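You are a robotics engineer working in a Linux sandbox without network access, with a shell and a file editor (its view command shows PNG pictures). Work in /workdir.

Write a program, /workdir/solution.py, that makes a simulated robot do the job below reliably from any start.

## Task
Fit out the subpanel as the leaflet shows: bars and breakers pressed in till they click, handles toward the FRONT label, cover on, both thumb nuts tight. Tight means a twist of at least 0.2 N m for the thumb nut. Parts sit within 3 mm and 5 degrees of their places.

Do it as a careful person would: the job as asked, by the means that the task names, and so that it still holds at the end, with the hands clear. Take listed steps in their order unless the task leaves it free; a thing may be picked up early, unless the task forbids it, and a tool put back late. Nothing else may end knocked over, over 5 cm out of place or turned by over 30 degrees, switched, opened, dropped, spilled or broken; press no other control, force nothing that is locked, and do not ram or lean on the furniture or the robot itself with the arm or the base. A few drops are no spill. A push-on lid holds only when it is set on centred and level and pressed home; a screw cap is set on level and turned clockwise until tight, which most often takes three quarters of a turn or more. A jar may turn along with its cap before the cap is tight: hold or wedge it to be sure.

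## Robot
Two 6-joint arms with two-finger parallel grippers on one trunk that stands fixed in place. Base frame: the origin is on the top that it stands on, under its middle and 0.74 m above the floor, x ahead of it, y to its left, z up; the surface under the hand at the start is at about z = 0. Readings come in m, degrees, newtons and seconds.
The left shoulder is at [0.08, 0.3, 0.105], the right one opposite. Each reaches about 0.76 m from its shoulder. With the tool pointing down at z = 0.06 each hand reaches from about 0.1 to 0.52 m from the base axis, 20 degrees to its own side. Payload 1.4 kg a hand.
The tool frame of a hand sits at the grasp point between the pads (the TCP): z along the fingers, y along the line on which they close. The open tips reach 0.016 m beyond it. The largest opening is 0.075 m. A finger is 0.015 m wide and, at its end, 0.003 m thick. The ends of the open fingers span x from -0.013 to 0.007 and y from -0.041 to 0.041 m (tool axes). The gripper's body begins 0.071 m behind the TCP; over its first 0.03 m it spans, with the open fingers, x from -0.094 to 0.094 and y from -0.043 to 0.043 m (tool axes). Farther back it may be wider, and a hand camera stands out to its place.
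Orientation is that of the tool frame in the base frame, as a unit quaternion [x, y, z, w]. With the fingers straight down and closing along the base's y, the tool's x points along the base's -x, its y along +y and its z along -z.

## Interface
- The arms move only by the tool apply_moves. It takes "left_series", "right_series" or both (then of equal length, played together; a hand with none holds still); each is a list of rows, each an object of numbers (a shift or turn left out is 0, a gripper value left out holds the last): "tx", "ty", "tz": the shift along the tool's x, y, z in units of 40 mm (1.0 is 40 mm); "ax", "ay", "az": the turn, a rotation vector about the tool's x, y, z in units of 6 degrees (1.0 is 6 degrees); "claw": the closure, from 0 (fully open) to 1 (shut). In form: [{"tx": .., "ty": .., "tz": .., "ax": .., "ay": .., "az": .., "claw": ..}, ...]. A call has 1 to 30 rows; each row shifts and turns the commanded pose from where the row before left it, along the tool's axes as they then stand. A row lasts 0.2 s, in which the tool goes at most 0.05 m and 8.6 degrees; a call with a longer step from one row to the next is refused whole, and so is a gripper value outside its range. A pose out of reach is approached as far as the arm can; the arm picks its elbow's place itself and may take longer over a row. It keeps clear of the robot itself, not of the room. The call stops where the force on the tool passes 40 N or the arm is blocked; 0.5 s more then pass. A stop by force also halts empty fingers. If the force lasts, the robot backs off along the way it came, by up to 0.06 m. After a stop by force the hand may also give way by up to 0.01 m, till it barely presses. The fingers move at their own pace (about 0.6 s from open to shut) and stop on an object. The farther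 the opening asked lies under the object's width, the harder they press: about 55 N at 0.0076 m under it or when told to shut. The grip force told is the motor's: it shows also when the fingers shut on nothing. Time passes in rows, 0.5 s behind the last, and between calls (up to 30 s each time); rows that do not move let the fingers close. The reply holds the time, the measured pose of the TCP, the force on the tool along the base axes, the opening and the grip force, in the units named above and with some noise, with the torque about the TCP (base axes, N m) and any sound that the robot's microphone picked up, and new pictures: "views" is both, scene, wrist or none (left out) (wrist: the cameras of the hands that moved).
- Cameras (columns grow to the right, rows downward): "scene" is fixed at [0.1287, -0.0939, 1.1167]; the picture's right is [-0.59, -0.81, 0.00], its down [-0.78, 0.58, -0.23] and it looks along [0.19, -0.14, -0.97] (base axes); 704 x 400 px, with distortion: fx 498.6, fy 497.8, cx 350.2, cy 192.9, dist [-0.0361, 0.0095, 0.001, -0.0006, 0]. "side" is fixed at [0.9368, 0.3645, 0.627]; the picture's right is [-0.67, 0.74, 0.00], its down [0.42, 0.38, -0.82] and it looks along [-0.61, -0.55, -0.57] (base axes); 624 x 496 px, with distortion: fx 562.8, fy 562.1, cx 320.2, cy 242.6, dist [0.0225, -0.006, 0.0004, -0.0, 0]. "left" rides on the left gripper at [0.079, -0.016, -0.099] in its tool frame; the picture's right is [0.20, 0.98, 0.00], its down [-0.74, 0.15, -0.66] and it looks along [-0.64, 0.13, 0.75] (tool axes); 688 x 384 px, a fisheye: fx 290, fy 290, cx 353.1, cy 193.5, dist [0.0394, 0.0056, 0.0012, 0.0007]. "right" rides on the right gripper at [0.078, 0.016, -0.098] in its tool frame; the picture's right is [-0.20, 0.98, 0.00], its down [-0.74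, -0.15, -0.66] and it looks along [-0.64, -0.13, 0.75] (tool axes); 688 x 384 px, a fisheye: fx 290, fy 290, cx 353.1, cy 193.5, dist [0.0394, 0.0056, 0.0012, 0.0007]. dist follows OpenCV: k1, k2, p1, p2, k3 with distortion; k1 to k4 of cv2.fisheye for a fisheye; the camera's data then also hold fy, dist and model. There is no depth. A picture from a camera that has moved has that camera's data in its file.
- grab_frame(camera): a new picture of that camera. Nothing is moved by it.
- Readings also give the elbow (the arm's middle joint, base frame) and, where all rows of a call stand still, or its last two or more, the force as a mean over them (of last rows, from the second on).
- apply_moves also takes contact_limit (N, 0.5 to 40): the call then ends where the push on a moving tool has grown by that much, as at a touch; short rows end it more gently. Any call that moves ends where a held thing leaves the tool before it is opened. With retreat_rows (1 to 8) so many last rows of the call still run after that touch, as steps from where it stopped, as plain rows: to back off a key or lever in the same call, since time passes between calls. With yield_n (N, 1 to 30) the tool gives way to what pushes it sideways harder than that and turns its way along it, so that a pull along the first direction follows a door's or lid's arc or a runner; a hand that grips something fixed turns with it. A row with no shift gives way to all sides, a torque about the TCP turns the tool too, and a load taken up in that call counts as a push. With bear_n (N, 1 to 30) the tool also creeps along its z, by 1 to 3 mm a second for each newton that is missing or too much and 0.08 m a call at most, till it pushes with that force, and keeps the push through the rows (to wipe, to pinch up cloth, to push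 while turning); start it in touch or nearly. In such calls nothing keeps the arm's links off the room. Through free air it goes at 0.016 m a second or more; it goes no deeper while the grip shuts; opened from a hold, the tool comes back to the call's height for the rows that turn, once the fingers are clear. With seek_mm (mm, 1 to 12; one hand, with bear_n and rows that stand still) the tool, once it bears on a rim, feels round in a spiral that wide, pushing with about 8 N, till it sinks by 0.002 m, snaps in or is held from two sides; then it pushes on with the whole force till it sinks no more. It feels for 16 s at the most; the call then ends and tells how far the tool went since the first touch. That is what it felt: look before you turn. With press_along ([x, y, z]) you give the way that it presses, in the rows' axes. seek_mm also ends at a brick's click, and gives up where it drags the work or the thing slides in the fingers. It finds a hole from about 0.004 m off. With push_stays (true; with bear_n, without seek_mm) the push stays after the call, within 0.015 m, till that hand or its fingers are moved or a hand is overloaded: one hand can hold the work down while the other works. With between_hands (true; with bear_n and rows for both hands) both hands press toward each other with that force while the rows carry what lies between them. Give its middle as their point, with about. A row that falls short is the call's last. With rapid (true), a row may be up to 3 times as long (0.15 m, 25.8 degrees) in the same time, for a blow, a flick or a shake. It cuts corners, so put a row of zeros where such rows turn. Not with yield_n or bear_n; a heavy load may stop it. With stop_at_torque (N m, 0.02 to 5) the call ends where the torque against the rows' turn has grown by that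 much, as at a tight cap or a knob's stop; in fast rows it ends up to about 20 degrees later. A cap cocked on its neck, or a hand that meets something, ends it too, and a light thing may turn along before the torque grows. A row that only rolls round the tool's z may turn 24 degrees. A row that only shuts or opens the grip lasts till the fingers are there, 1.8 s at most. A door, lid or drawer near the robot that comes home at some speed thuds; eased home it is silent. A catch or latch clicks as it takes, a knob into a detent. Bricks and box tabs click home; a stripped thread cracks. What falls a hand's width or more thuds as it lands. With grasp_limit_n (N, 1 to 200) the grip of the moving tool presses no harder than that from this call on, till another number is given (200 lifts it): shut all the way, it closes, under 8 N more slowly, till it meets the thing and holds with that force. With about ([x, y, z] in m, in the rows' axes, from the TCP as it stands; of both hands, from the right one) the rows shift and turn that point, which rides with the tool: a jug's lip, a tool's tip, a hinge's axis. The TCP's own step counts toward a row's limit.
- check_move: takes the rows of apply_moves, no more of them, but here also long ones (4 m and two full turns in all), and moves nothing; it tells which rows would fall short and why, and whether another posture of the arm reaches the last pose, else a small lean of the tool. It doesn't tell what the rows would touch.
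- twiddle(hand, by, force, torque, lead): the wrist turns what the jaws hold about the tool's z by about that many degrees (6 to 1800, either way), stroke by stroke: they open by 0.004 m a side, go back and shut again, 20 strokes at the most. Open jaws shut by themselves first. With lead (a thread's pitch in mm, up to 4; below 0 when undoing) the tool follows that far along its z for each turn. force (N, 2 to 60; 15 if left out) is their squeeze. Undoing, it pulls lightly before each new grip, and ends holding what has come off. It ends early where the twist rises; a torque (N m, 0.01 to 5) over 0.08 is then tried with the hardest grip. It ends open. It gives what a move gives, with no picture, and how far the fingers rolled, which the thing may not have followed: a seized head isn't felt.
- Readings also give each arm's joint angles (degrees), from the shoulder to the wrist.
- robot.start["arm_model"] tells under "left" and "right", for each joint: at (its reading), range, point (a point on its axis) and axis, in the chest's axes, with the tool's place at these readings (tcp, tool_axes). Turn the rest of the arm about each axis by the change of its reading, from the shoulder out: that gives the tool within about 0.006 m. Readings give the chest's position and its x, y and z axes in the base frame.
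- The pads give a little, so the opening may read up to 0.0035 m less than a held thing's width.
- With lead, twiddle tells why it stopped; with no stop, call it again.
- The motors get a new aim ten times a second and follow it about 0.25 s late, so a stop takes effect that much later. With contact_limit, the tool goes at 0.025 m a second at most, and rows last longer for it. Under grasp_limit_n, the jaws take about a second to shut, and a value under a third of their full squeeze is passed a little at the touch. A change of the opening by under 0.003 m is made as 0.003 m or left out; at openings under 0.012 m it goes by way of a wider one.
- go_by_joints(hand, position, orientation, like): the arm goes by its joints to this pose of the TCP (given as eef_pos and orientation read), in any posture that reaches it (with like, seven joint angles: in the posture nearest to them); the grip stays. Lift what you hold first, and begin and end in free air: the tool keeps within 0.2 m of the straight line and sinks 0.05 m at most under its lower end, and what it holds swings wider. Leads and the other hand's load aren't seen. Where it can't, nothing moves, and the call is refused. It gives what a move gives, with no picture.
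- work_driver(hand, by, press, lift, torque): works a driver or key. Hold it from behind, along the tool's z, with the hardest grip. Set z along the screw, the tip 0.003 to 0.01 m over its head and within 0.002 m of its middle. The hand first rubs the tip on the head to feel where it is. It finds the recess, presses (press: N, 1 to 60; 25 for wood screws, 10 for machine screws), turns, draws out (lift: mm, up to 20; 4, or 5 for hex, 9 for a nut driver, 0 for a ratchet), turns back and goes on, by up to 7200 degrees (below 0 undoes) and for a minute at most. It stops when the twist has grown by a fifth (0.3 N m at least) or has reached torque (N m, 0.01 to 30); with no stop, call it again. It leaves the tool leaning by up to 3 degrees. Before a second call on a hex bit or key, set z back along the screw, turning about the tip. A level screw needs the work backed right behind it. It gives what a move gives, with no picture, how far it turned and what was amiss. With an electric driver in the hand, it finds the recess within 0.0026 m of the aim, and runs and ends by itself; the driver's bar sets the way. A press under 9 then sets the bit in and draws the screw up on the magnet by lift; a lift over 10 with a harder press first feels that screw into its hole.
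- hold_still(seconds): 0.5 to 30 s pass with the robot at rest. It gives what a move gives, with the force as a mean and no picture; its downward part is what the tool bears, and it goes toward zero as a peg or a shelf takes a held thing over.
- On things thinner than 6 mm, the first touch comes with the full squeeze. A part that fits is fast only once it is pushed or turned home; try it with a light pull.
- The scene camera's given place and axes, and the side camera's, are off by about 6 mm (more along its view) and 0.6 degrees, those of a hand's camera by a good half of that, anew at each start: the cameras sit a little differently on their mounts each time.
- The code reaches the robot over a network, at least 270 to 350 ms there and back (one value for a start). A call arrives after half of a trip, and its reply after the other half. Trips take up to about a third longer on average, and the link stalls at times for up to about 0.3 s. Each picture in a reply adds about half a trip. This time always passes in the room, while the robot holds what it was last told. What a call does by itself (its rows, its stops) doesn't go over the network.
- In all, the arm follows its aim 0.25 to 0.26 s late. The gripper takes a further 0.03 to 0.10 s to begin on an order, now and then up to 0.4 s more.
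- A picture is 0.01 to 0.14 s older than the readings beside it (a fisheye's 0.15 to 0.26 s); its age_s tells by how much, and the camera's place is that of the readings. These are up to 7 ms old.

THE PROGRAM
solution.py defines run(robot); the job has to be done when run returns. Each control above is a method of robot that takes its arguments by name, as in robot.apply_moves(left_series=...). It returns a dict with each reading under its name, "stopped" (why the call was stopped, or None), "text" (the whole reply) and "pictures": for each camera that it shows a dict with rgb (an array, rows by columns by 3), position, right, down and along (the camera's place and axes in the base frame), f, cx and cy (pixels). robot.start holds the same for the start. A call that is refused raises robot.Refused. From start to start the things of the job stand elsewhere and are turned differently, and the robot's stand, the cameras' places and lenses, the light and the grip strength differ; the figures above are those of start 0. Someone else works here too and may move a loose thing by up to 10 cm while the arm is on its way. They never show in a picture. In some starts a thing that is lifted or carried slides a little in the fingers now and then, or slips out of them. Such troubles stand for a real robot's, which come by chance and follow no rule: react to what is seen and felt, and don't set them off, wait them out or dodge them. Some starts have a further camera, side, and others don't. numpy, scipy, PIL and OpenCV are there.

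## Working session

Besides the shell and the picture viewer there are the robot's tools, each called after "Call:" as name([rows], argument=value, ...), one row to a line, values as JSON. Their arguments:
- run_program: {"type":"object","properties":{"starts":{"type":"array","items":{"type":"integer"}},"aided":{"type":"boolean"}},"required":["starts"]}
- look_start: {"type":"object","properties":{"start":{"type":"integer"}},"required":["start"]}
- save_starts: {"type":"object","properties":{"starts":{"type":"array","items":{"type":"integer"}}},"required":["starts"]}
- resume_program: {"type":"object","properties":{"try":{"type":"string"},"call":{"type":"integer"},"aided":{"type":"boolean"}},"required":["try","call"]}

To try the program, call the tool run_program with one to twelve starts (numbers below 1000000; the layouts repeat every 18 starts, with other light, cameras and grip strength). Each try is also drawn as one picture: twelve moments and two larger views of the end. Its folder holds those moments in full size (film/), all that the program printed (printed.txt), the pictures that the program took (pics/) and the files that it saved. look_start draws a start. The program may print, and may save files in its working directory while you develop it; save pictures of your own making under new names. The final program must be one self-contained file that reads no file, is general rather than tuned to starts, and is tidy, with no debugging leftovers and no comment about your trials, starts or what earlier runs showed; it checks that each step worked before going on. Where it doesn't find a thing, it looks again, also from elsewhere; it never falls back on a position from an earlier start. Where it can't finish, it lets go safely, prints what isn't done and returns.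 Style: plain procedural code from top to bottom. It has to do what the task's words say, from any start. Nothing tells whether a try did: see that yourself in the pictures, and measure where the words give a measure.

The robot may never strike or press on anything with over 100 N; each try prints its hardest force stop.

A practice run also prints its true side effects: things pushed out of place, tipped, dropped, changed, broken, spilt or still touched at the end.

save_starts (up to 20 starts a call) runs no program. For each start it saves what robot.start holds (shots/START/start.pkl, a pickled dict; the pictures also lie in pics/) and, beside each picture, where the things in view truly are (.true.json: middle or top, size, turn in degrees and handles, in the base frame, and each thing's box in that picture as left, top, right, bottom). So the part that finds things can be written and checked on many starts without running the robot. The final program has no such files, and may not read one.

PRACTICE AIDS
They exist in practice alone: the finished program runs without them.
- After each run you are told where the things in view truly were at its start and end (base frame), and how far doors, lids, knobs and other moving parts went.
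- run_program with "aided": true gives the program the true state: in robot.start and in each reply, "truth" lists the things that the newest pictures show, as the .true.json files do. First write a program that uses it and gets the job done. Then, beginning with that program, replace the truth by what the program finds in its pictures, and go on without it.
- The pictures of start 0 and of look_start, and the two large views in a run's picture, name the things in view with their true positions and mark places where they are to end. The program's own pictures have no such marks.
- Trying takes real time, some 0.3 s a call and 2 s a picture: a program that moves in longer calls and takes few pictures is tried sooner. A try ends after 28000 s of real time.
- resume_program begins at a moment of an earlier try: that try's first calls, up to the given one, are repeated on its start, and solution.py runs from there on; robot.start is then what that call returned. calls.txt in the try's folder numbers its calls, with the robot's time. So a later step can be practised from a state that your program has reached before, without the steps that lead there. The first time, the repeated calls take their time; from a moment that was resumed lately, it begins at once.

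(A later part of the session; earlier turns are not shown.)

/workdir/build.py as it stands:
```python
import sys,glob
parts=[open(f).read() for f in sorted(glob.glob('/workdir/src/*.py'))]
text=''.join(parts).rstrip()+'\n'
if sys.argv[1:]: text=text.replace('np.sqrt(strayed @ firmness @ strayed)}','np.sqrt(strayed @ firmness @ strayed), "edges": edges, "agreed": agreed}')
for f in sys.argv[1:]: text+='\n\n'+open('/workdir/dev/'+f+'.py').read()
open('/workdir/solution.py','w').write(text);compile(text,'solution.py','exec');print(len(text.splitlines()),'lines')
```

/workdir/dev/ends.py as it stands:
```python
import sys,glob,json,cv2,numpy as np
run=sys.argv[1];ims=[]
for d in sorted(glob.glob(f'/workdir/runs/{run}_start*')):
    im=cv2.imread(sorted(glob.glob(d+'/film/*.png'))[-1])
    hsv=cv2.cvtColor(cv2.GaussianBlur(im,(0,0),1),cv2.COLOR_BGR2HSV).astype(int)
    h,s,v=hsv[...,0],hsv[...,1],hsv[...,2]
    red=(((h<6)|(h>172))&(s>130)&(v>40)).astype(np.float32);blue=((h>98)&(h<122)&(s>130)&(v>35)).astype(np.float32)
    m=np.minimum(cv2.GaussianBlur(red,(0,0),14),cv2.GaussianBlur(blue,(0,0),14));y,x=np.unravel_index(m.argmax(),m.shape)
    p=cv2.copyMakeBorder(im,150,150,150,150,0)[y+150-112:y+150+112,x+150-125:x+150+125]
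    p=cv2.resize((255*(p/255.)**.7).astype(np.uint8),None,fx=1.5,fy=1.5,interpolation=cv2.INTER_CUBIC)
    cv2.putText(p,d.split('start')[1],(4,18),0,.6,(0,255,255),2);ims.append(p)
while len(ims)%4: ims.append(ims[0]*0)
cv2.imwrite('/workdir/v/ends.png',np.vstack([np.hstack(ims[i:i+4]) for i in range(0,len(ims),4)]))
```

Call:
run_program(starts=[127,128,129,130,131,132,133,134,135,136])

```text
start 127: the program ran to its end; ended at 2184 s after 808 calls; force stops 0; side effects: none; picture: runs/048_start127/film.png
truly, at the start (base frame, m): subpanel enclosure middle [0.245, -0.34, 0.033], turned -90.0 degrees; panel cover middle [0.445, -0.34, 0.01], turned -90.0 degrees; brass ground bar middle [0.393, -0.106, 0.008], turned -69.0 degrees; silver neutral bar middle [0.416, -0.645, 0.008], turned -81.0 degrees; green double breaker middle [0.324, -0.575, 0.033], turned -80.0 degrees; red twenty amp breaker middle [0.216, -0.129, 0.033], turned -84.0 degrees; red twenty amp breaker middle [0.203, -0.545, 0.012], turned -100.0 degrees; blue fifteen amp breaker middle [0.139, -0.072, 0.033], turned -104.0 degrees; yellow twenty five amp breaker middle [0.314, -0.12, 0.012], turned -86.0 degrees; blue fifteen amp breaker middle [0.088, -0.611, 0.033], turned 91.0 degrees; blue fifteen amp breaker middle [0.16, 0.02, 0.033], turned -101.0 degrees; red twenty amp breaker middle [0.311, -0.07, 0.033], turned -94.0 degrees; yellow twenty five amp breaker middle [0.195, -0.654, 0.012], turned -120.0 degrees; red twenty amp breaker middle [0.28, 0.031, 0.033], turned -123.0 degrees; blue fifteen amp breaker middle [0.342, -0.655, 0.033], turned -60.0 degrees; thumb nut middle [0.461, -0.108, 0.008], turned -122.0 degrees
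truly, at the end (base frame, m): subpanel enclosure middle [0.245, -0.34, 0.033], turned -90.0 degrees; panel cover middle [0.244, -0.339, 0.062], turned -90.0 degrees; brass ground bar middle [0.183, -0.31, 0.038], turned 90.0 degrees; silver neutral bar middle [0.307, -0.37, 0.038], turned -90.0 degrees; green double breaker middle [0.245, -0.213, 0.043], turned -90.0 degrees; red twenty amp breaker middle [0.245, -0.251, 0.043], turned -90.0 degrees; red twenty amp breaker middle [0.245, -0.404, 0.043], turned -90.0 degrees; blue fifteen amp breaker middle [0.245, -0.353, 0.043], turned -91.0 degrees; yellow twenty five amp breaker middle [0.245, -0.429, 0.043], turned -91.0 degrees; blue fifteen amp breaker middle [0.245, -0.378, 0.043], turned -90.0 degrees; blue fifteen amp breaker middle [0.245, -0.302, 0.043], turned -91.0 degrees; red twenty amp breaker middle [0.245, -0.277, 0.043], turned -91.0 degrees; yellow twenty five amp breaker middle [0.245, -0.327, 0.043], turned -91.0 degrees; red twenty amp breaker middle [0.245, -0.454, 0.043], turned -90.0 degrees; blue fifteen amp breaker middle [0.245, -0.48, 0.043], turned -88.0 degrees; thumb nut middle [0.309, -0.49, 0.063], turned 139.0 degrees
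The subpanel is fitted out.

start 128: the program ran to its end; ended at 953 s after 445 calls; force stops 0; side effects: none; picture: runs/048_start128/film.png
truly, at the start (base frame, m): subpanel enclosure middle [0.247, -0.033, 0.033], turned -92.0 degrees; panel cover middle [0.478, -0.073, 0.01], turned -90.0 degrees; brass ground bar middle [0.483, 0.2, 0.008], turned -86.0 degrees; silver neutral bar middle [0.473, -0.316, 0.008], turned -92.0 degrees; green double breaker middle [0.386, -0.308, 0.033], turned -91.0 degrees; red twenty amp breaker middle [0.289, 0.177, 0.033], turned -83.0 degrees; red twenty amp breaker middle [0.276, -0.247, 0.033], turned -89.0 degrees; blue fifteen amp breaker middle [0.172, 0.215, 0.033], turned -100.0 degrees; yellow twenty five amp breaker middle [0.388, 0.17, 0.033], turned -87.0 degrees; blue fifteen amp breaker middle [0.255, -0.305, 0.033], turned -104.0 degrees; blue fifteen amp breaker middle [0.163, 0.278, 0.033], turned -115.0 degrees; red twenty amp breaker middle [0.394, 0.218, 0.033], turned -83.0 degrees; yellow twenty five amp breaker middle [0.25, -0.374, 0.033], turned -99.0 degrees; red twenty amp breaker middle [0.332, 0.335, 0.012], turned 12.0 degrees; blue fifteen amp breaker middle [0.382, -0.365, 0.033], turned -83.0 degrees; thumb nut middle [0.423, 0.302, 0.008], turned -80.0 degrees
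truly, at the end (base frame, m): subpanel enclosure middle [0.247, -0.033, 0.033], turned -92.0 degrees; panel cover middle [0.478, -0.073, 0.01], turned -90.0 degrees; brass ground bar middle [0.269, 0.254, 0.008], turned -179.0 degrees; silver neutral bar middle [0.473, -0.316, 0.008], turned -92.0 degrees; green double breaker middle [0.386, -0.308, 0.033], turned -91.0 degrees; red twenty amp breaker middle [0.289, 0.177, 0.033], turned -83.0 degrees; red twenty amp breaker middle [0.276, -0.247, 0.033], turned -89.0 degrees; blue fifteen amp breaker middle [0.172, 0.215, 0.033], turned -100.0 degrees; yellow twenty five amp breaker middle [0.388, 0.17, 0.033], turned -87.0 degrees; blue fifteen amp breaker middle [0.255, -0.305, 0.033], turned -104.0 degrees; blue fifteen amp breaker middle [0.163, 0.278, 0.033], turned -115.0 degrees; red twenty amp breaker middle [0.394, 0.218, 0.033], turned -83.0 degrees; yellow twenty five amp breaker middle [0.25, -0.374, 0.033], turned -99.0 degrees; red twenty amp breaker middle [0.332, 0.335, 0.012], turned 12.0 degrees; blue fifteen amp breaker middle [0.382, -0.365, 0.033], turned -83.0 degrees; thumb nut middle [0.423, 0.302, 0.008], turned -80.0 degrees
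Not done: brass, silver, green, red, red, blue, yellow, blue, blue, red, yellow, red, blue, cover, nut, nut

start 129: the program ran to its end; ended at 2545 s after 921 calls; force stops 0; side effects: none; picture: runs/048_start129/film.png
truly, at the start (base frame, m): subpanel enclosure middle [0.259, -0.042, 0.033], turned -96.0 degrees; panel cover middle [0.469, -0.029, 0.01], turned -89.0 degrees; brass ground bar middle [0.482, 0.245, 0.008], turned -94.0 degrees; silver neutral bar middle [0.546, -0.267, 0.005], turned 103.0 degrees; green double breaker middle [0.373, -0.283, 0.033], turned -93.0 degrees; red twenty amp breaker middle [0.232, 0.175, 0.033], turned -93.0 degrees; red twenty amp breaker middle [0.241, -0.26, 0.033], turned -100.0 degrees; blue fifteen amp breaker middle [0.265, 0.23, 0.033], turned -98.0 degrees; yellow twenty five amp breaker middle [0.39, 0.176, 0.033], turned -93.0 degrees; blue fifteen amp breaker middle [0.265, -0.305, 0.033], turned -90.0 degrees; blue fifteen amp breaker middle [0.273, 0.283, 0.033], turned -97.0 degrees; red twenty amp breaker middle [0.378, 0.229, 0.033], turned -85.0 degrees; yellow twenty five amp breaker middle [0.251, -0.37, 0.012], turned -1.0 degrees; red twenty amp breaker middle [0.408, 0.322, 0.033], turned -93.0 degrees; blue fifteen amp breaker middle [0.459, -0.389, 0.033], turned -104.0 degrees; thumb nut middle [0.546, 0.183, 0.008], turned -71.0 degrees
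truly, at the end (base frame, m): subpanel enclosure middle [0.258, -0.042, 0.033], turned -96.0 degrees; panel cover middle [0.258, -0.042, 0.062], turned -96.0 degrees; brass ground bar middle [0.2, -0.005, 0.038], turned -96.0 degrees; silver neutral bar middle [0.317, -0.078, 0.038], turned 84.0 degrees; green double breaker middle [0.272, 0.084, 0.043], turned -96.0 degrees; red twenty amp breaker middle [0.268, 0.047, 0.043], turned -95.0 degrees; red twenty amp breaker middle [0.246, -0.155, 0.043], turned -97.0 degrees; blue fifteen amp breaker middle [0.257, -0.054, 0.043], turned -96.0 degrees; yellow twenty five amp breaker middle [0.26, -0.029, 0.043], turned -96.0 degrees; blue fifteen amp breaker middle [0.254, -0.08, 0.043], turned -96.0 degrees; blue fifteen amp breaker middle [0.262, -0.004, 0.043], turned -96.0 degrees; red twenty amp breaker middle [0.265, 0.021, 0.043], turned -96.0 degrees; yellow twenty five amp breaker middle [0.249, -0.13, 0.043], turned -96.0 degrees; red twenty amp breaker middle [0.251, -0.105, 0.043], turned -97.0 degrees; blue fifteen amp breaker middle [0.243, -0.181, 0.043], turned -96.0 degrees; thumb nut middle [0.211, 0.114, 0.063], turned -134.0 degrees
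Setback: the silver part is not seen where it should be
The subpanel is fitted out.

start 130: the program ran to its end; ended at 1777 s after 672 calls; force stops 0; side effects: none; picture: runs/048_start130/film.png
truly, at the start (base frame, m): subpanel enclosure middle [0.25, -0.283, 0.033], turned -88.0 degrees; panel cover middle [0.445, -0.29, 0.01], turned -90.0 degrees; brass ground bar middle [0.395, -0.038, 0.005], turned -62.0 degrees; silver neutral bar middle [0.513, -0.528, 0.008], turned -108.0 degrees; green double breaker middle [0.352, -0.536, 0.033], turned -97.0 degrees; red twenty amp breaker middle [0.214, -0.072, 0.033], turned -80.0 degrees; red twenty amp breaker middle [0.242, -0.493, 0.033], turned -83.0 degrees; blue fifteen amp breaker middle [0.12, -0.075, 0.033], turned -80.0 degrees; yellow twenty five amp breaker middle [0.317, -0.074, 0.033], turned -89.0 degrees; blue fifteen amp breaker middle [0.122, -0.559, 0.033], turned -97.0 degrees; blue fifteen amp breaker middle [0.173, -0.022, 0.033], turned -92.0 degrees; red twenty amp breaker middle [0.316, -0.027, 0.033], turned -82.0 degrees; yellow twenty five amp breaker middle [0.153, -0.635, 0.033], turned -87.0 degrees; red twenty amp breaker middle [0.272, 0.041, 0.033], turned -108.0 degrees; blue fifteen amp breaker middle [0.26, -0.622, 0.033], turned -83.0 degrees; thumb nut middle [0.454, 0.004, 0.008], turned -110.0 degrees
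truly, at the end (base frame, m): subpanel enclosure middle [0.25, -0.283, 0.033], turned -88.0 degrees; panel cover middle [0.25, -0.283, 0.062], turned -88.0 degrees; brass ground bar middle [0.187, -0.256, 0.038], turned 92.0 degrees; silver neutral bar middle [0.314, -0.31, 0.038], turned 92.0 degrees; green double breaker middle [0.245, -0.156, 0.043], turned -88.0 degrees; red twenty amp breaker middle [0.247, -0.194, 0.043], turned -88.0 degrees; red twenty amp breaker middle [0.255, -0.397, 0.043], turned -88.0 degrees; blue fifteen amp breaker middle [0.251, -0.296, 0.043], turned -87.0 degrees; yellow twenty five amp breaker middle [0.25, -0.27, 0.043], turned -88.0 degrees; blue fifteen amp breaker middle [0.252, -0.321, 0.043], turned -88.0 degrees; blue fifteen amp breaker middle [0.249, -0.245, 0.043], turned -89.0 degrees; red twenty amp breaker middle [0.248, -0.22, 0.043], turned -88.0 degrees; yellow twenty five amp breaker middle [0.254, -0.372, 0.043], turned -88.0 degrees; red twenty amp breaker middle [0.253, -0.347, 0.043], turned -88.0 degrees; blue fifteen amp breaker middle [0.256, -0.423, 0.043], turned -89.0 degrees; thumb nut middle [0.321, -0.43, 0.063], turned 86.0 degrees
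The subpanel is fitted out.

start 131: the program ran to its end; ended at 1899 s after 718 calls; force stops 0; side effects: none; picture: runs/048_start131/film.png
truly, at the start (base frame, m): subpanel enclosure middle [0.28, -0.284, 0.033], turned -94.0 degrees; panel cover middle [0.495, -0.29, 0.01], turned -90.0 degrees; brass ground bar middle [0.484, 0.005, 0.008], turned -77.0 degrees; silver neutral bar middle [0.476, -0.558, 0.008], turned -73.0 degrees; green double breaker middle [0.401, -0.526, 0.025], turned -102.0 degrees; red twenty amp breaker middle [0.259, -0.074, 0.033], turned -90.0 degrees; red twenty amp breaker middle [0.161, -0.508, 0.033], turned -58.0 degrees; blue fifteen amp breaker middle [0.271, -0.022, 0.033], turned -85.0 degrees; yellow twenty five amp breaker middle [0.366, -0.083, 0.033], turned -90.0 degrees; blue fifteen amp breaker middle [0.274, -0.535, 0.033], turned -104.0 degrees; blue fifteen amp breaker middle [0.166, -0.02, 0.033], turned -64.0 degrees; red twenty amp breaker middle [0.382, -0.036, 0.033], turned -86.0 degrees; yellow twenty five amp breaker middle [0.234, -0.603, 0.033], turned -95.0 degrees; red twenty amp breaker middle [0.351, 0.054, 0.033], turned -113.0 degrees; blue fifteen amp breaker middle [0.391, -0.615, 0.033], turned -88.0 degrees; thumb nut middle [0.436, 0.024, 0.008], turned 48.0 degrees
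truly, at the end (base frame, m): subpanel enclosure middle [0.279, -0.284, 0.033], turned -94.0 degrees; panel cover middle [0.279, -0.285, 0.062], turned -94.0 degrees; brass ground bar middle [0.22, -0.25, 0.038], turned -94.0 degrees; silver neutral bar middle [0.339, -0.318, 0.038], turned 86.0 degrees; green double breaker middle [0.288, -0.157, 0.043], turned -93.0 degrees; red twenty amp breaker middle [0.272, -0.398, 0.043], turned -96.0 degrees; red twenty amp breaker middle [0.284, -0.221, 0.043], turned -93.0 degrees; blue fifteen amp breaker middle [0.282, -0.246, 0.043], turned -94.0 degrees; yellow twenty five amp breaker middle [0.28, -0.271, 0.043], turned -94.0 degrees; blue fifteen amp breaker middle [0.27, -0.423, 0.043], turned -94.0 degrees; blue fifteen amp breaker middle [0.279, -0.297, 0.043], turned -94.0 degrees; red twenty amp breaker middle [0.285, -0.195, 0.043], turned -94.0 degrees; yellow twenty five amp breaker middle [0.273, -0.373, 0.043], turned -94.0 degrees; red twenty amp breaker middle [0.275, -0.347, 0.043], turned -94.0 degrees; blue fifteen amp breaker middle [0.277, -0.322, 0.043], turned -95.0 degrees; thumb nut middle [0.226, -0.13, 0.063], turned 61.0 degrees
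Setback: the silver part is not of the colour, or not the way round, that it seemed
Setback: the silver part is not of the colour, or not the way round, that it seemed
Setback: a part has slipped out of the fingers
Setback: the cover part is not seen where it should be
The subpanel is fitted out.

start 132: the program ran to its end; ended at 2541 s after 914 calls; force stops 0; side effects: none; picture: runs/048_start132/film.png
truly, at the start (base frame, m): subpanel enclosure middle [0.238, -0.197, 0.033], turned -91.0 degrees; panel cover middle [0.44, -0.191, 0.01], turned -89.0 degrees; brass ground bar middle [0.408, 0.063, 0.008], turned -95.0 degrees; silver neutral bar middle [0.414, -0.45, 0.008], turned -89.0 degrees; green double breaker middle [0.35, -0.438, 0.033], turned -91.0 degrees; red twenty amp breaker middle [0.231, 0.019, 0.033], turned -89.0 degrees; red twenty amp breaker middle [0.218, -0.4, 0.033], turned -90.0 degrees; blue fifteen amp breaker middle [0.194, 0.084, 0.033], turned -97.0 degrees; yellow twenty five amp breaker middle [0.334, 0.031, 0.033], turned -88.0 degrees; blue fifteen amp breaker middle [0.233, -0.452, 0.033], turned -110.0 degrees; blue fifteen amp breaker middle [0.227, 0.178, 0.033], turned -99.0 degrees; red twenty amp breaker middle [0.31, 0.086, 0.033], turned -95.0 degrees; yellow twenty five amp breaker middle [0.125, -0.468, 0.033], turned -59.0 degrees; red twenty amp breaker middle [0.408, 0.146, 0.033], turned -76.0 degrees; blue fifteen amp breaker middle [0.404, -0.525, 0.033], turned -82.0 degrees; thumb nut middle [0.458, 0.016, 0.008], turned -88.0 degrees
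truly, at the end (base frame, m): subpanel enclosure middle [0.238, -0.197, 0.033], turned -91.0 degrees; panel cover middle [0.238, -0.197, 0.062], turned -92.0 degrees; brass ground bar middle [0.177, -0.166, 0.038], turned -91.0 degrees; silver neutral bar middle [0.299, -0.229, 0.038], turned -91.0 degrees; green double breaker middle [0.241, -0.07, 0.043], turned -91.0 degrees; red twenty amp breaker middle [0.24, -0.108, 0.043], turned -92.0 degrees; red twenty amp breaker middle [0.239, -0.134, 0.043], turned -92.0 degrees; blue fifteen amp breaker middle [0.237, -0.21, 0.043], turned -91.0 degrees; yellow twenty five amp breaker middle [0.238, -0.184, 0.043], turned -92.0 degrees; blue fifteen amp breaker middle [0.239, -0.159, 0.043], turned -91.0 degrees; blue fifteen amp breaker middle [0.234, -0.337, 0.043], turned -93.0 degrees; red twenty amp breaker middle [0.236, -0.261, 0.043], turned -90.0 degrees; yellow twenty five amp breaker middle [0.236, -0.286, 0.043], turned -91.0 degrees; red twenty amp breaker middle [0.235, -0.311, 0.043], turned -92.0 degrees; blue fifteen amp breaker middle [0.237, -0.235, 0.043], turned -92.0 degrees; thumb nut middle [0.298, -0.349, 0.063], turned -22.0 degrees
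Setback: the blue breaker does not go onto its blade
Setback: a part has slipped out of the fingers
Setback: a part has slipped out of the fingers
The subpanel is fitted out.

start 133: the program ran to its end; ended at 2220 s after 829 calls; force stops 0; side effects: none; picture: runs/048_start133/film.png
truly, at the start (base frame, m): subpanel enclosure middle [0.264, -0.193, 0.033], turned -94.0 degrees; panel cover middle [0.483, -0.202, 0.01], turned -90.0 degrees; brass ground bar middle [0.469, 0.075, 0.005], turned -76.0 degrees; silver neutral bar middle [0.454, -0.433, 0.008], turned -103.0 degrees; green double breaker middle [0.373, -0.434, 0.033], turned -88.0 degrees; red twenty amp breaker middle [0.239, 0.012, 0.033], turned -96.0 degrees; red twenty amp breaker middle [0.261, -0.41, 0.033], turned -98.0 degrees; blue fifteen amp breaker middle [0.278, 0.073, 0.033], turned -107.0 degrees; yellow twenty five amp breaker middle [0.35, 0.015, 0.033], turned -86.0 degrees; blue fifteen amp breaker middle [0.265, -0.455, 0.033], turned -90.0 degrees; blue fifteen amp breaker middle [0.268, 0.154, 0.033], turned -122.0 degrees; red twenty amp breaker middle [0.38, 0.075, 0.033], turned -90.0 degrees; yellow twenty five amp breaker middle [0.223, -0.523, 0.012], turned 86.0 degrees; red twenty amp breaker middle [0.383, 0.144, 0.033], turned -73.0 degrees; blue fifteen amp breaker middle [0.413, -0.526, 0.012], turned -169.0 degrees; thumb nut middle [0.542, 0.015, 0.008], turned -93.0 degrees
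truly, at the end (base frame, m): subpanel enclosure middle [0.264, -0.192, 0.033], turned -94.0 degrees; panel cover middle [0.264, -0.193, 0.062], turned -94.0 degrees; brass ground bar middle [0.204, -0.158, 0.038], turned 86.0 degrees; silver neutral bar middle [0.324, -0.227, 0.038], turned -94.0 degrees; green double breaker middle [0.273, -0.066, 0.043], turned -94.0 degrees; red twenty amp breaker middle [0.269, -0.129, 0.043], turned -94.0 degrees; red twenty amp breaker middle [0.27, -0.104, 0.043], turned -95.0 degrees; blue fifteen amp breaker middle [0.267, -0.154, 0.043], turned -94.0 degrees; yellow twenty five amp breaker middle [0.265, -0.18, 0.043], turned -94.0 degrees; blue fifteen amp breaker middle [0.263, -0.205, 0.043], turned -93.0 degrees; blue fifteen amp breaker middle [0.261, -0.23, 0.043], turned -93.0 degrees; red twenty amp breaker middle [0.256, -0.306, 0.043], turned -94.0 degrees; yellow twenty five amp breaker middle [0.258, -0.281, 0.043], turned -94.0 degrees; red twenty amp breaker middle [0.26, -0.256, 0.043], turned -94.0 degrees; blue fifteen amp breaker middle [0.254, -0.332, 0.043], turned -93.0 degrees; thumb nut middle [0.211, -0.038, 0.063], turned 68.0 degrees
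Setback: the fingers did not get round the part
The subpanel is fitted out.

start 134: the program ran to its end; ended at 1848 s after 709 calls; force stops 0; side effects: none; picture: runs/048_start134/film.png
truly, at the start (base frame, m): subpanel enclosure middle [0.299, -0.292, 0.033], turned -93.0 degrees; panel cover middle [0.495, -0.29, 0.01], turned -90.0 degrees; brass ground bar middle [0.48, 0.018, 0.008], turned -65.0 degrees; silver neutral bar middle [0.474, -0.599, 0.008], turned -112.0 degrees; green double breaker middle [0.395, -0.544, 0.033], turned -84.0 degrees; red twenty amp breaker middle [0.143, -0.089, 0.033], turned -67.0 degrees; red twenty amp breaker middle [0.133, -0.45, 0.033], turned -66.0 degrees; blue fifteen amp breaker middle [0.236, -0.063, 0.012], turned -97.0 degrees; yellow twenty five amp breaker middle [0.392, -0.079, 0.033], turned -79.0 degrees; blue fifteen amp breaker middle [0.228, -0.522, 0.033], turned -99.0 degrees; blue fifteen amp breaker middle [0.262, 0.037, 0.033], turned -108.0 degrees; red twenty amp breaker middle [0.402, -0.019, 0.033], turned -83.0 degrees; yellow twenty five amp breaker middle [0.208, -0.602, 0.033], turned -70.0 degrees; red twenty amp breaker middle [0.395, 0.041, 0.033], turned -77.0 degrees; blue fifteen amp breaker middle [0.392, -0.635, 0.012], turned 16.0 degrees; thumb nut middle [0.537, -0.063, 0.008], turned -164.0 degrees
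truly, at the end (base frame, m): subpanel enclosure middle [0.299, -0.292, 0.033], turned -93.0 degrees; panel cover middle [0.3, -0.291, 0.062], turned -93.0 degrees; brass ground bar middle [0.239, -0.259, 0.038], turned -93.0 degrees; silver neutral bar middle [0.36, -0.325, 0.038], turned -93.0 degrees; green double breaker middle [0.306, -0.165, 0.043], turned -93.0 degrees; red twenty amp breaker middle [0.302, -0.228, 0.043], turned -93.0 degrees; red twenty amp breaker middle [0.304, -0.203, 0.043], turned -92.0 degrees; blue fifteen amp breaker middle [0.292, -0.431, 0.043], turned -94.0 degrees; yellow twenty five amp breaker middle [0.3, -0.279, 0.043], turned -94.0 degrees; blue fifteen amp breaker middle [0.297, -0.33, 0.043], turned -93.0 degrees; blue fifteen amp breaker middle [0.301, -0.254, 0.043], turned -93.0 degrees; red twenty amp breaker middle [0.294, -0.406, 0.043], turned -94.0 degrees; yellow twenty five amp breaker middle [0.295, -0.38, 0.043], turned -93.0 degrees; red twenty amp breaker middle [0.296, -0.355, 0.043], turned -94.0 degrees; blue fifteen amp breaker middle [0.299, -0.304, 0.043], turned -94.0 degrees; thumb nut middle [0.243, -0.139, 0.063], turned -28.0 degrees
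Setback: the nut part is not seen where it should be
The subpanel is fitted out.

start 135: the program ran to its end; ended at 2264 s after 842 calls; force stops 0; side effects: none; picture: runs/048_start135/film.png
truly, at the start (base frame, m): subpanel enclosure middle [0.21, -0.038, 0.033], turned -93.0 degrees; panel cover middle [0.437, -0.055, 0.01], turned -100.0 degrees; brass ground bar middle [0.477, 0.21, 0.008], turned -90.0 degrees; silver neutral bar middle [0.463, -0.305, 0.008], turned -84.0 degrees; green double breaker middle [0.392, -0.288, 0.033], turned -95.0 degrees; red twenty amp breaker middle [0.177, 0.169, 0.033], turned -90.0 degrees; red twenty amp breaker middle [0.253, -0.249, 0.033], turned -89.0 degrees; blue fifteen amp breaker middle [0.275, 0.178, 0.033], turned -93.0 degrees; yellow twenty five amp breaker middle [0.382, 0.176, 0.033], turned -89.0 degrees; blue fifteen amp breaker middle [0.263, -0.302, 0.033], turned -94.0 degrees; blue fifteen amp breaker middle [0.203, 0.289, 0.012], turned 107.0 degrees; red twenty amp breaker middle [0.353, 0.22, 0.033], turned -91.0 degrees; yellow twenty five amp breaker middle [0.29, -0.375, 0.012], turned 140.0 degrees; red twenty amp breaker middle [0.341, 0.309, 0.033], turned -121.0 degrees; blue fifteen amp breaker middle [0.403, -0.399, 0.033], turned -91.0 degrees; thumb nut middle [0.537, 0.244, 0.008], turned -118.0 degrees
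truly, at the end (base frame, m): subpanel enclosure middle [0.21, -0.038, 0.033], turned -93.0 degrees; panel cover middle [0.209, -0.039, 0.062], turned -93.0 degrees; brass ground bar middle [0.149, -0.005, 0.038], turned 87.0 degrees; silver neutral bar middle [0.27, -0.072, 0.038], turned 87.0 degrees; green double breaker middle [0.217, 0.089, 0.043], turned -93.0 degrees; red twenty amp breaker middle [0.213, 0.025, 0.043], turned -93.0 degrees; red twenty amp breaker middle [0.206, -0.101, 0.043], turned -94.0 degrees; blue fifteen amp breaker middle [0.212, 0.0, 0.043], turned -92.0 degrees; yellow twenty five amp breaker middle [0.21, -0.025, 0.043], turned -93.0 degrees; blue fifteen amp breaker middle [0.209, -0.051, 0.043], turned -94.0 degrees; blue fifteen amp breaker middle [0.202, -0.177, 0.043], turned -93.0 degrees; red twenty amp breaker middle [0.215, 0.051, 0.043], turned -93.0 degrees; yellow twenty five amp breaker middle [0.205, -0.127, 0.043], turned -94.0 degrees; red twenty amp breaker middle [0.203, -0.152, 0.043], turned -94.0 degrees; blue fifteen amp breaker middle [0.207, -0.076, 0.043], turned -93.0 degrees; thumb nut middle [0.154, 0.115, 0.063], turned -180.0 degrees
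Setback: the brass part is not seen where it should be
The subpanel is fitted out.

start 136: the program ran to its end; ended at 1912 s after 713 calls; force stops 0; side effects: none; picture: runs/048_start136/film.png
truly, at the start (base frame, m): subpanel enclosure middle [0.295, -0.29, 0.033], turned -90.0 degrees; panel cover middle [0.487, -0.317, 0.01], turned -89.0 degrees; brass ground bar middle [0.471, -0.088, 0.008], turned -99.0 degrees; silver neutral bar middle [0.442, -0.559, 0.008], turned -97.0 degrees; green double breaker middle [0.365, -0.542, 0.033], turned -67.0 degrees; red twenty amp breaker middle [0.202, -0.071, 0.033], turned -91.0 degrees; red twenty amp breaker middle [0.251, -0.506, 0.033], turned -82.0 degrees; blue fifteen amp breaker middle [0.265, -0.025, 0.033], turned -90.0 degrees; yellow twenty five amp breaker middle [0.369, -0.081, 0.012], turned 91.0 degrees; blue fifteen amp breaker middle [0.153, -0.561, 0.033], turned -69.0 degrees; blue fifteen amp breaker middle [0.187, 0.095, 0.012], turned -55.0 degrees; red twenty amp breaker middle [0.388, -0.019, 0.033], turned -84.0 degrees; yellow twenty five amp breaker middle [0.198, -0.617, 0.033], turned -89.0 degrees; red twenty amp breaker middle [0.375, 0.066, 0.033], turned -84.0 degrees; blue fifteen amp breaker middle [0.332, -0.625, 0.033], turned -71.0 degrees; thumb nut middle [0.556, -0.092, 0.008], turned -113.0 degrees
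truly, at the end (base frame, m): subpanel enclosure middle [0.295, -0.29, 0.033], turned -90.0 degrees; panel cover middle [0.296, -0.291, 0.062], turned -90.0 degrees; brass ground bar middle [0.233, -0.26, 0.038], turned -90.0 degrees; silver neutral bar middle [0.357, -0.32, 0.038], turned -90.0 degrees; green double breaker middle [0.295, -0.163, 0.043], turned -90.0 degrees; red twenty amp breaker middle [0.295, -0.201, 0.043], turned -90.0 degrees; red twenty amp breaker middle [0.295, -0.404, 0.043], turned -90.0 degrees; blue fifteen amp breaker middle [0.295, -0.252, 0.043], turned -90.0 degrees; yellow twenty five amp breaker middle [0.295, -0.277, 0.043], turned -90.0 degrees; blue fifteen amp breaker middle [0.295, -0.43, 0.043], turned -90.0 degrees; blue fifteen amp breaker middle [0.295, -0.303, 0.043], turned -90.0 degrees; red twenty amp breaker middle [0.295, -0.226, 0.043], turned -90.0 degrees; yellow twenty five amp breaker middle [0.295, -0.379, 0.043], turned -90.0 degrees; red twenty amp breaker middle [0.295, -0.353, 0.043], turned -90.0 degrees; blue fifteen amp breaker middle [0.295, -0.328, 0.043], turned -91.0 degrees; thumb nut middle [0.359, -0.44, 0.063], turned -35.0 degrees
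Setback: the fingers did not get round the part
The subpanel is fitted out.
```

```bash
cd /workdir; cmp solution.py solution_clean_048.py && echo same; python dev/ends.py 048; ls runs/048_start128 runs/048_start128/film; ls runs/048_start128/pics | wc -l; sed -n 1,12p runs/048_start128/calls.txt | cut -c1-200
```

```text
same
runs/048_start128:
calls.txt
film
film.png
pics
printed.txt
solution.py

runs/048_start128/film:
00_0s.png
01_29s.png
02_71s.png
03_119s.png
04_168s.png
05_258s.png
06_306s.png
07_422s.png
08_523s.png
09_646s.png
10_886s.png
11_953s.png
288
1 1.3 s go_by_joints
2 8.2 s apply_moves
3 9.5 s apply_moves
4 10.7 s go_by_joints
5 17.6 s apply_moves
6 18.8 s apply_moves
7 19.2 s grab_frame
8 28.7 s apply_moves
9 31.4 s apply_moves
10 32.4 s apply_moves
11 35.8 s apply_moves
12 37.0 s apply_moves
```

View /workdir/v/ends.png

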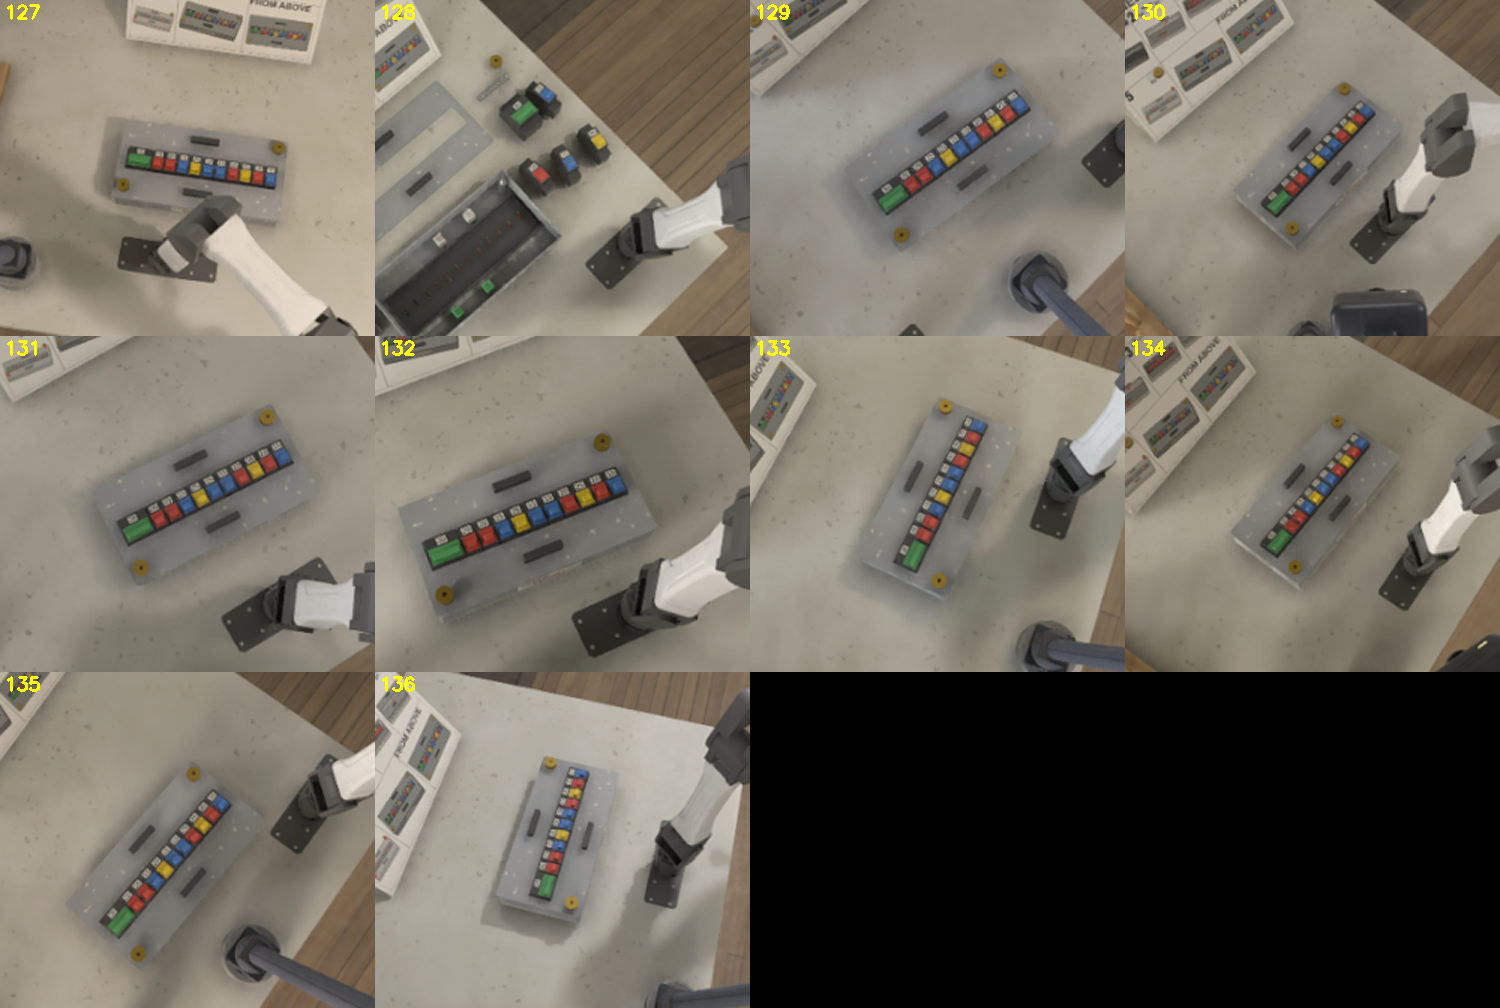

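View /workdir/runs/048_start128/film.png

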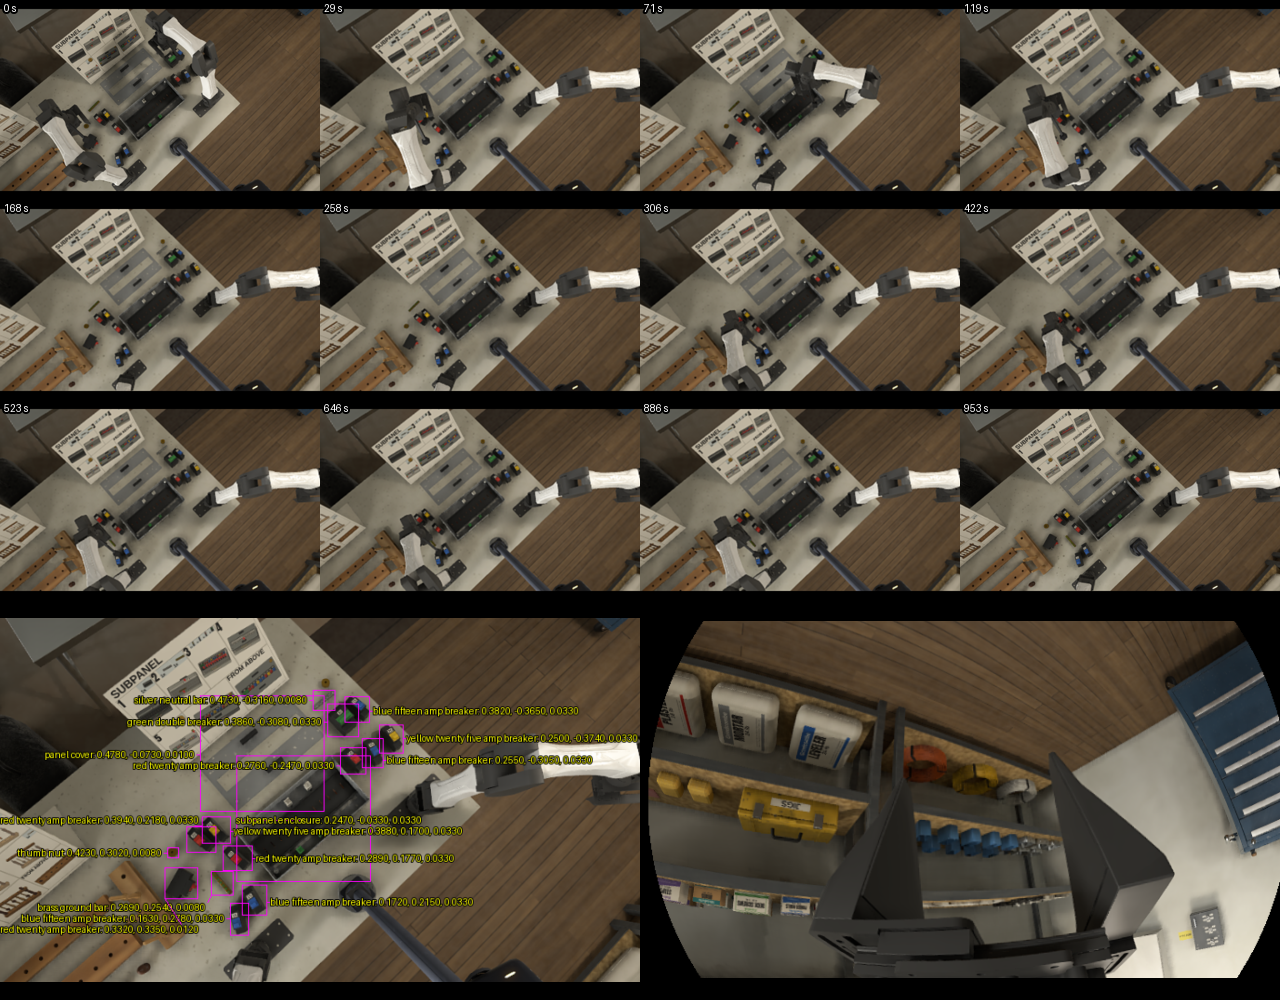

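```bash
cd /workdir; cp -r src src_bak_048; echo '_CAP[0]=520' > dev/short.py; python build.py hooks trace short
```

```text
2797 lines
```

Call:
run_program(starts=[128])

```text
start 128: the program ran to its end; ended at 675 s after 221 calls; force stops 0; side effects: none; picture: runs/049_start128/film.png
truly, at the start (base frame, m): subpanel enclosure middle [0.247, -0.033, 0.033], turned -92.0 degrees; panel cover middle [0.478, -0.073, 0.01], turned -90.0 degrees; brass ground bar middle [0.483, 0.2, 0.008], turned -86.0 degrees; silver neutral bar middle [0.473, -0.316, 0.008], turned -92.0 degrees; green double breaker middle [0.386, -0.308, 0.033], turned -91.0 degrees; red twenty amp breaker middle [0.289, 0.177, 0.033], turned -83.0 degrees; red twenty amp breaker middle [0.276, -0.247, 0.033], turned -89.0 degrees; blue fifteen amp breaker middle [0.172, 0.215, 0.033], turned -100.0 degrees; yellow twenty five amp breaker middle [0.388, 0.17, 0.033], turned -87.0 degrees; blue fifteen amp breaker middle [0.255, -0.305, 0.033], turned -104.0 degrees; blue fifteen amp breaker middle [0.163, 0.278, 0.033], turned -115.0 degrees; red twenty amp breaker middle [0.394, 0.218, 0.033], turned -83.0 degrees; yellow twenty five amp breaker middle [0.25, -0.374, 0.033], turned -99.0 degrees; red twenty amp breaker middle [0.332, 0.335, 0.012], turned 12.0 degrees; blue fifteen amp breaker middle [0.382, -0.365, 0.033], turned -83.0 degrees; thumb nut middle [0.423, 0.302, 0.008], turned -80.0 degrees
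truly, at the end (base frame, m): subpanel enclosure middle [0.247, -0.034, 0.033], turned -92.0 degrees; panel cover middle [0.478, -0.073, 0.01], turned -90.0 degrees; brass ground bar middle [0.186, -0.002, 0.038], turned 89.0 degrees; silver neutral bar middle [0.309, -0.065, 0.038], turned 89.0 degrees; green double breaker middle [0.386, -0.308, 0.033], turned -91.0 degrees; red twenty amp breaker middle [0.25, 0.055, 0.043], turned -91.0 degrees; red twenty amp breaker middle [0.276, -0.247, 0.033], turned -89.0 degrees; blue fifteen amp breaker middle [0.172, 0.215, 0.033], turned -100.0 degrees; yellow twenty five amp breaker middle [0.388, 0.17, 0.033], turned -87.0 degrees; blue fifteen amp breaker middle [0.255, -0.305, 0.033], turned -104.0 degrees; blue fifteen amp breaker middle [0.163, 0.278, 0.033], turned -115.0 degrees; red twenty amp breaker middle [0.249, 0.03, 0.043], turned -92.0 degrees; yellow twenty five amp breaker middle [0.245, -0.122, 0.043], turned -91.0 degrees; red twenty amp breaker middle [0.332, 0.335, 0.012], turned 12.0 degrees; blue fifteen amp breaker middle [0.382, -0.365, 0.033], turned -83.0 degrees; thumb nut middle [0.423, 0.302, 0.008], turned -80.0 degrees
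Setback: the brass part is not seen where it should be
```

```bash
cd /workdir; cp solution_clean_048.py solution.py; grep -v "look\|bear\|  off" runs/049_start128/trace.txt | head -70 | cut -c1-170; echo; awk 'NR>40 && NR<130' runs/048_start128/calls.txt | cut -c1-40 | paste - - - - ; ls runs/048_start128/pics | head -70 | paste - - - - - - -
```

```text
[0] == survey ['blue', 'brass', 'cover', 'green', 'nut', 'red', 'silver', 'yellow', 'enclosure']
[7] found enclosure enclosure 0 0 [253 -45] su 0.55 sc 1.07
[7] found cover cover 0 0 [478 -87] su 0.98 sc 1.12
[22]   inspect [177. 243.] 0
[26] found blue blue 0 0 [168 212] su 0.70 sc 0.61
[26] found red red 2 2 [332 332] su 0.87 sc 0.77
[26]   inspect [100. 219.] 0
[30] found blue blue 0 0 [160 277] su 0.84 sc 0.44
[30]   inspect [400. 164.] 0
[35] found nut nut 0 0 [421 297] su 0.93 sc 0.98
[35] found yellow yellow 0 0 [384 163] su 0.67 sc 0.54
[35] found red red 0 0 [391 212] su 0.71 sc 0.41
[35]   inspect [ 393. -357.] 0
[39] found nut nut 0 0 [ 498 -364] su 0.98 sc 0.93
[39] found silver silver 0 0 [ 463 -323] su 0.85 sc 0.92
[39] found blue blue 0 0 [ 371 -371] su 0.82 sc 0.73
[39]   inspect [ 247. -365.] 0
[41] found green green 0 0 [ 375 -314] su 0.68 sc 0.55
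[41] found yellow yellow 0 0 [ 237 -378] su 0.81 sc 0.45
[41]   inspect [341. 323.] 0
[44]   inspect [ 248. -292.] 0
[47] found blue blue 0 0 [ 244 -310] su 0.89 sc 0.42
[47]   inspect [292. 141.] 0
[51] found red red 0 0 [284 172] su 0.76 sc 0.70
[51]   inspect [285. 405.] 0
[53]   inspect [370. 400.] 0
[57]   inspect [ 269. -258.] 60
[59] found red red 0 0 [ 266 -251] su 0.83 sc 0.67
[59]   inspect [485. 197.] 60
[63] found brass brass 0 0 [483 194] su 0.87 sc 0.36
[66] surveyed, missing [] real 221
[66] == brass st0 [482 194] left g0/0 cost 0.6 real 221 cpu 67 t 299
[70] LOST brass [482. 194.  -0.]
[70] PRINT Setback: the brass part is not seen where it should be
[70] == draw back
[73] == survey ['brass']
[76]   inspect [571. 199.] 0
[79] found brass brass 0 0 [569 199] su 0.89 sc 0.87
[82] surveyed, missing [] real 255
[82] == silver st0 [ 463 -323] right g0/0 cost 0.7 real 256 cpu 72 t 352
[88]   down [1.0, -0.7, -0.2, -0.3, -0.3, -0.2]
[89]   width 0.0089
[91]  goal 1 in hand [-0.1, -0.1, 0.4, -0.3, -0.4, 0.2]
[105]   >> heard: snap
[109] == brass st0 [568 198] left g1/6 cost 1.8 real 314 cpu 76 t 417
[117]   down [1.5, 1.8, -1.0, 6.2, 0.1, 0.1]
[118]   width 0.0092
[120]  goal 0 in hand [-1.8, -0.2, 0.6, -0.4, 0.2, 1.0]
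[133]   >> heard: snap
[137] == red st0 [286 174] left g0/0 cost 0.1 real 372 cpu 80 t 492
[142]   down [0.2, 0.0, 0.4, 0.1, -0.1, -0.0]
[143]   width 0.0435
[145]  goal 3 in hand [-0.1, 0.0, -1.0, -0.5, -0.0, -0.1]
[163]   >> heard: snap
[166] == red st0 [393 214] left g0/0 cost 0.2 real 425 cpu 85 t 550
[172]   down [0.5, -0.5, 1.4, 0.1, 0.0, -0.1]
[173]   width 0.0435
[175]  goal 4 in hand [0.1, 0.1, -1.2, -0.1, -0.2, 0.2]
[188]   >> heard: snap
[191] == yellow st0 [ 238 -379] right g1/0 cost 0.3 real 471 cpu 90 t 603
[199]   down [-0.2, 2.0, 0.4, -0.4, 0.0, 0.0]
[200]   width 0.0432
[202]  goal 10 in hand [-0.2, 0.1, -0.2, 0.4, 0.3, 0.1]
[215]   >> heard: snap
[218] == red st0 [ 266 -252] right g1/0 cost 0.0 real 517 cpu 94 t 668
[221] CAP
[221] END real 522 cpu 95 t 675

41 192.2 s apply_moves	42 193.3 s apply_moves	43 204.1 s apply_moves	44 211.0 s apply_moves
45 212.7 s apply_moves	46 213.8 s apply_moves	47 219.8 s apply_moves	48 220.9 s apply_moves
49 227.8 s apply_moves	50 228.9 s apply_moves	51 238.6 s apply_moves	52 239.0 s grab_frame
53 247.2 s apply_moves	54 249.3 s apply_moves	55 250.3 s apply_moves	56 258.3 s apply_moves
57 260.4 s apply_moves	58 260.8 s grab_frame	59 269.0 s apply_moves	60 271.6 s apply_moves
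61 272.7 s apply_moves	62 275.4 s apply_moves	63 276.4 s apply_moves	64 278.7 s apply_moves
65 280.2 s apply_moves	66 282.1 s apply_moves	67 283.1 s apply_moves	68 288.8 s apply_moves
69 289.9 s apply_moves	70 292.2 s apply_moves	71 294.1 s apply_moves	72 295.5 s apply_moves
73 297.2 s apply_moves	74 299.1 s apply_moves	75 300.1 s apply_moves	76 302.5 s apply_moves
77 303.6 s apply_moves	78 306.1 s apply_moves	79 307.1 s apply_moves	80 309.6 s apply_moves
81 311.1 s apply_moves	82 312.9 s apply_moves	83 314.0 s apply_moves	84 316.8 s apply_moves
85 317.9 s apply_moves	86 320.2 s apply_moves	87 322.1 s apply_moves	88 323.6 s apply_moves
89 325.1 s apply_moves	90 327.0 s apply_moves	91 328.1 s apply_moves	92 330.5 s apply_moves
93 331.5 s apply_moves	94 334.1 s apply_moves	95 335.2 s apply_moves	96 337.6 s apply_moves
97 339.1 s apply_moves	98 340.9 s apply_moves	99 342.0 s apply_moves	100 344.7 s apply_moves
101 345.8 s apply_moves	102 348.1 s apply_moves	103 349.9 s apply_moves	104 351.4 s apply_moves
105 352.9 s apply_moves	106 354.8 s apply_moves	107 355.9 s apply_moves	108 358.3 s apply_moves
109 359.4 s apply_moves	110 362.0 s apply_moves	111 363.1 s apply_moves	112 365.4 s apply_moves
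113 366.9 s apply_moves	114 368.9 s apply_moves	115 370.0 s apply_moves	116 372.7 s apply_moves
117 373.8 s apply_moves	118 376.2 s apply_moves	119 378.0 s apply_moves	120 379.6 s apply_moves
121 381.1 s apply_moves	122 383.0 s apply_moves	123 384.1 s apply_moves	124 386.5 s apply_moves
125 387.5 s apply_moves	126 390.1 s apply_moves	127 391.3 s apply_moves	128 393.8 s apply_moves
129 395.3 s apply_moves			
000_left.json	000_left.png	000_right.json	000_right.png	000_scene.json	000_scene.png	000_side.json
000_side.png	009_scene.json	009_scene.png	013_left.json	013_left.png	016_left.json	016_left.png
019_left.json	019_left.png	025_right.json	025_right.png	027_right.json	027_right.png	031_right.json
031_right.png	034_right.json	034_right.png	040_left.json	040_left.png	043_left.json	043_left.png
049_right.json	049_right.png	052_right.json	052_right.png	056_left.json	056_left.png	060_right.json
060_right.png	065_left.json	065_left.png	068_left.json	068_left.png	070_left.json	070_left.png
073_scene.json	073_scene.png	076_left.json	076_left.png	080_scene.json	080_scene.png	083_left.json
083_left.png	086_left.json	086_left.png	090_left.json	090_left.png	092_left.json	092_left.png
099_left.json	099_left.png	101_left.json	101_left.png	104_left.json	104_left.png	108_left.json
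108_left.png	110_left.json	110_left.png	117_left.json	117_left.png	119_left.json	119_left.png
```

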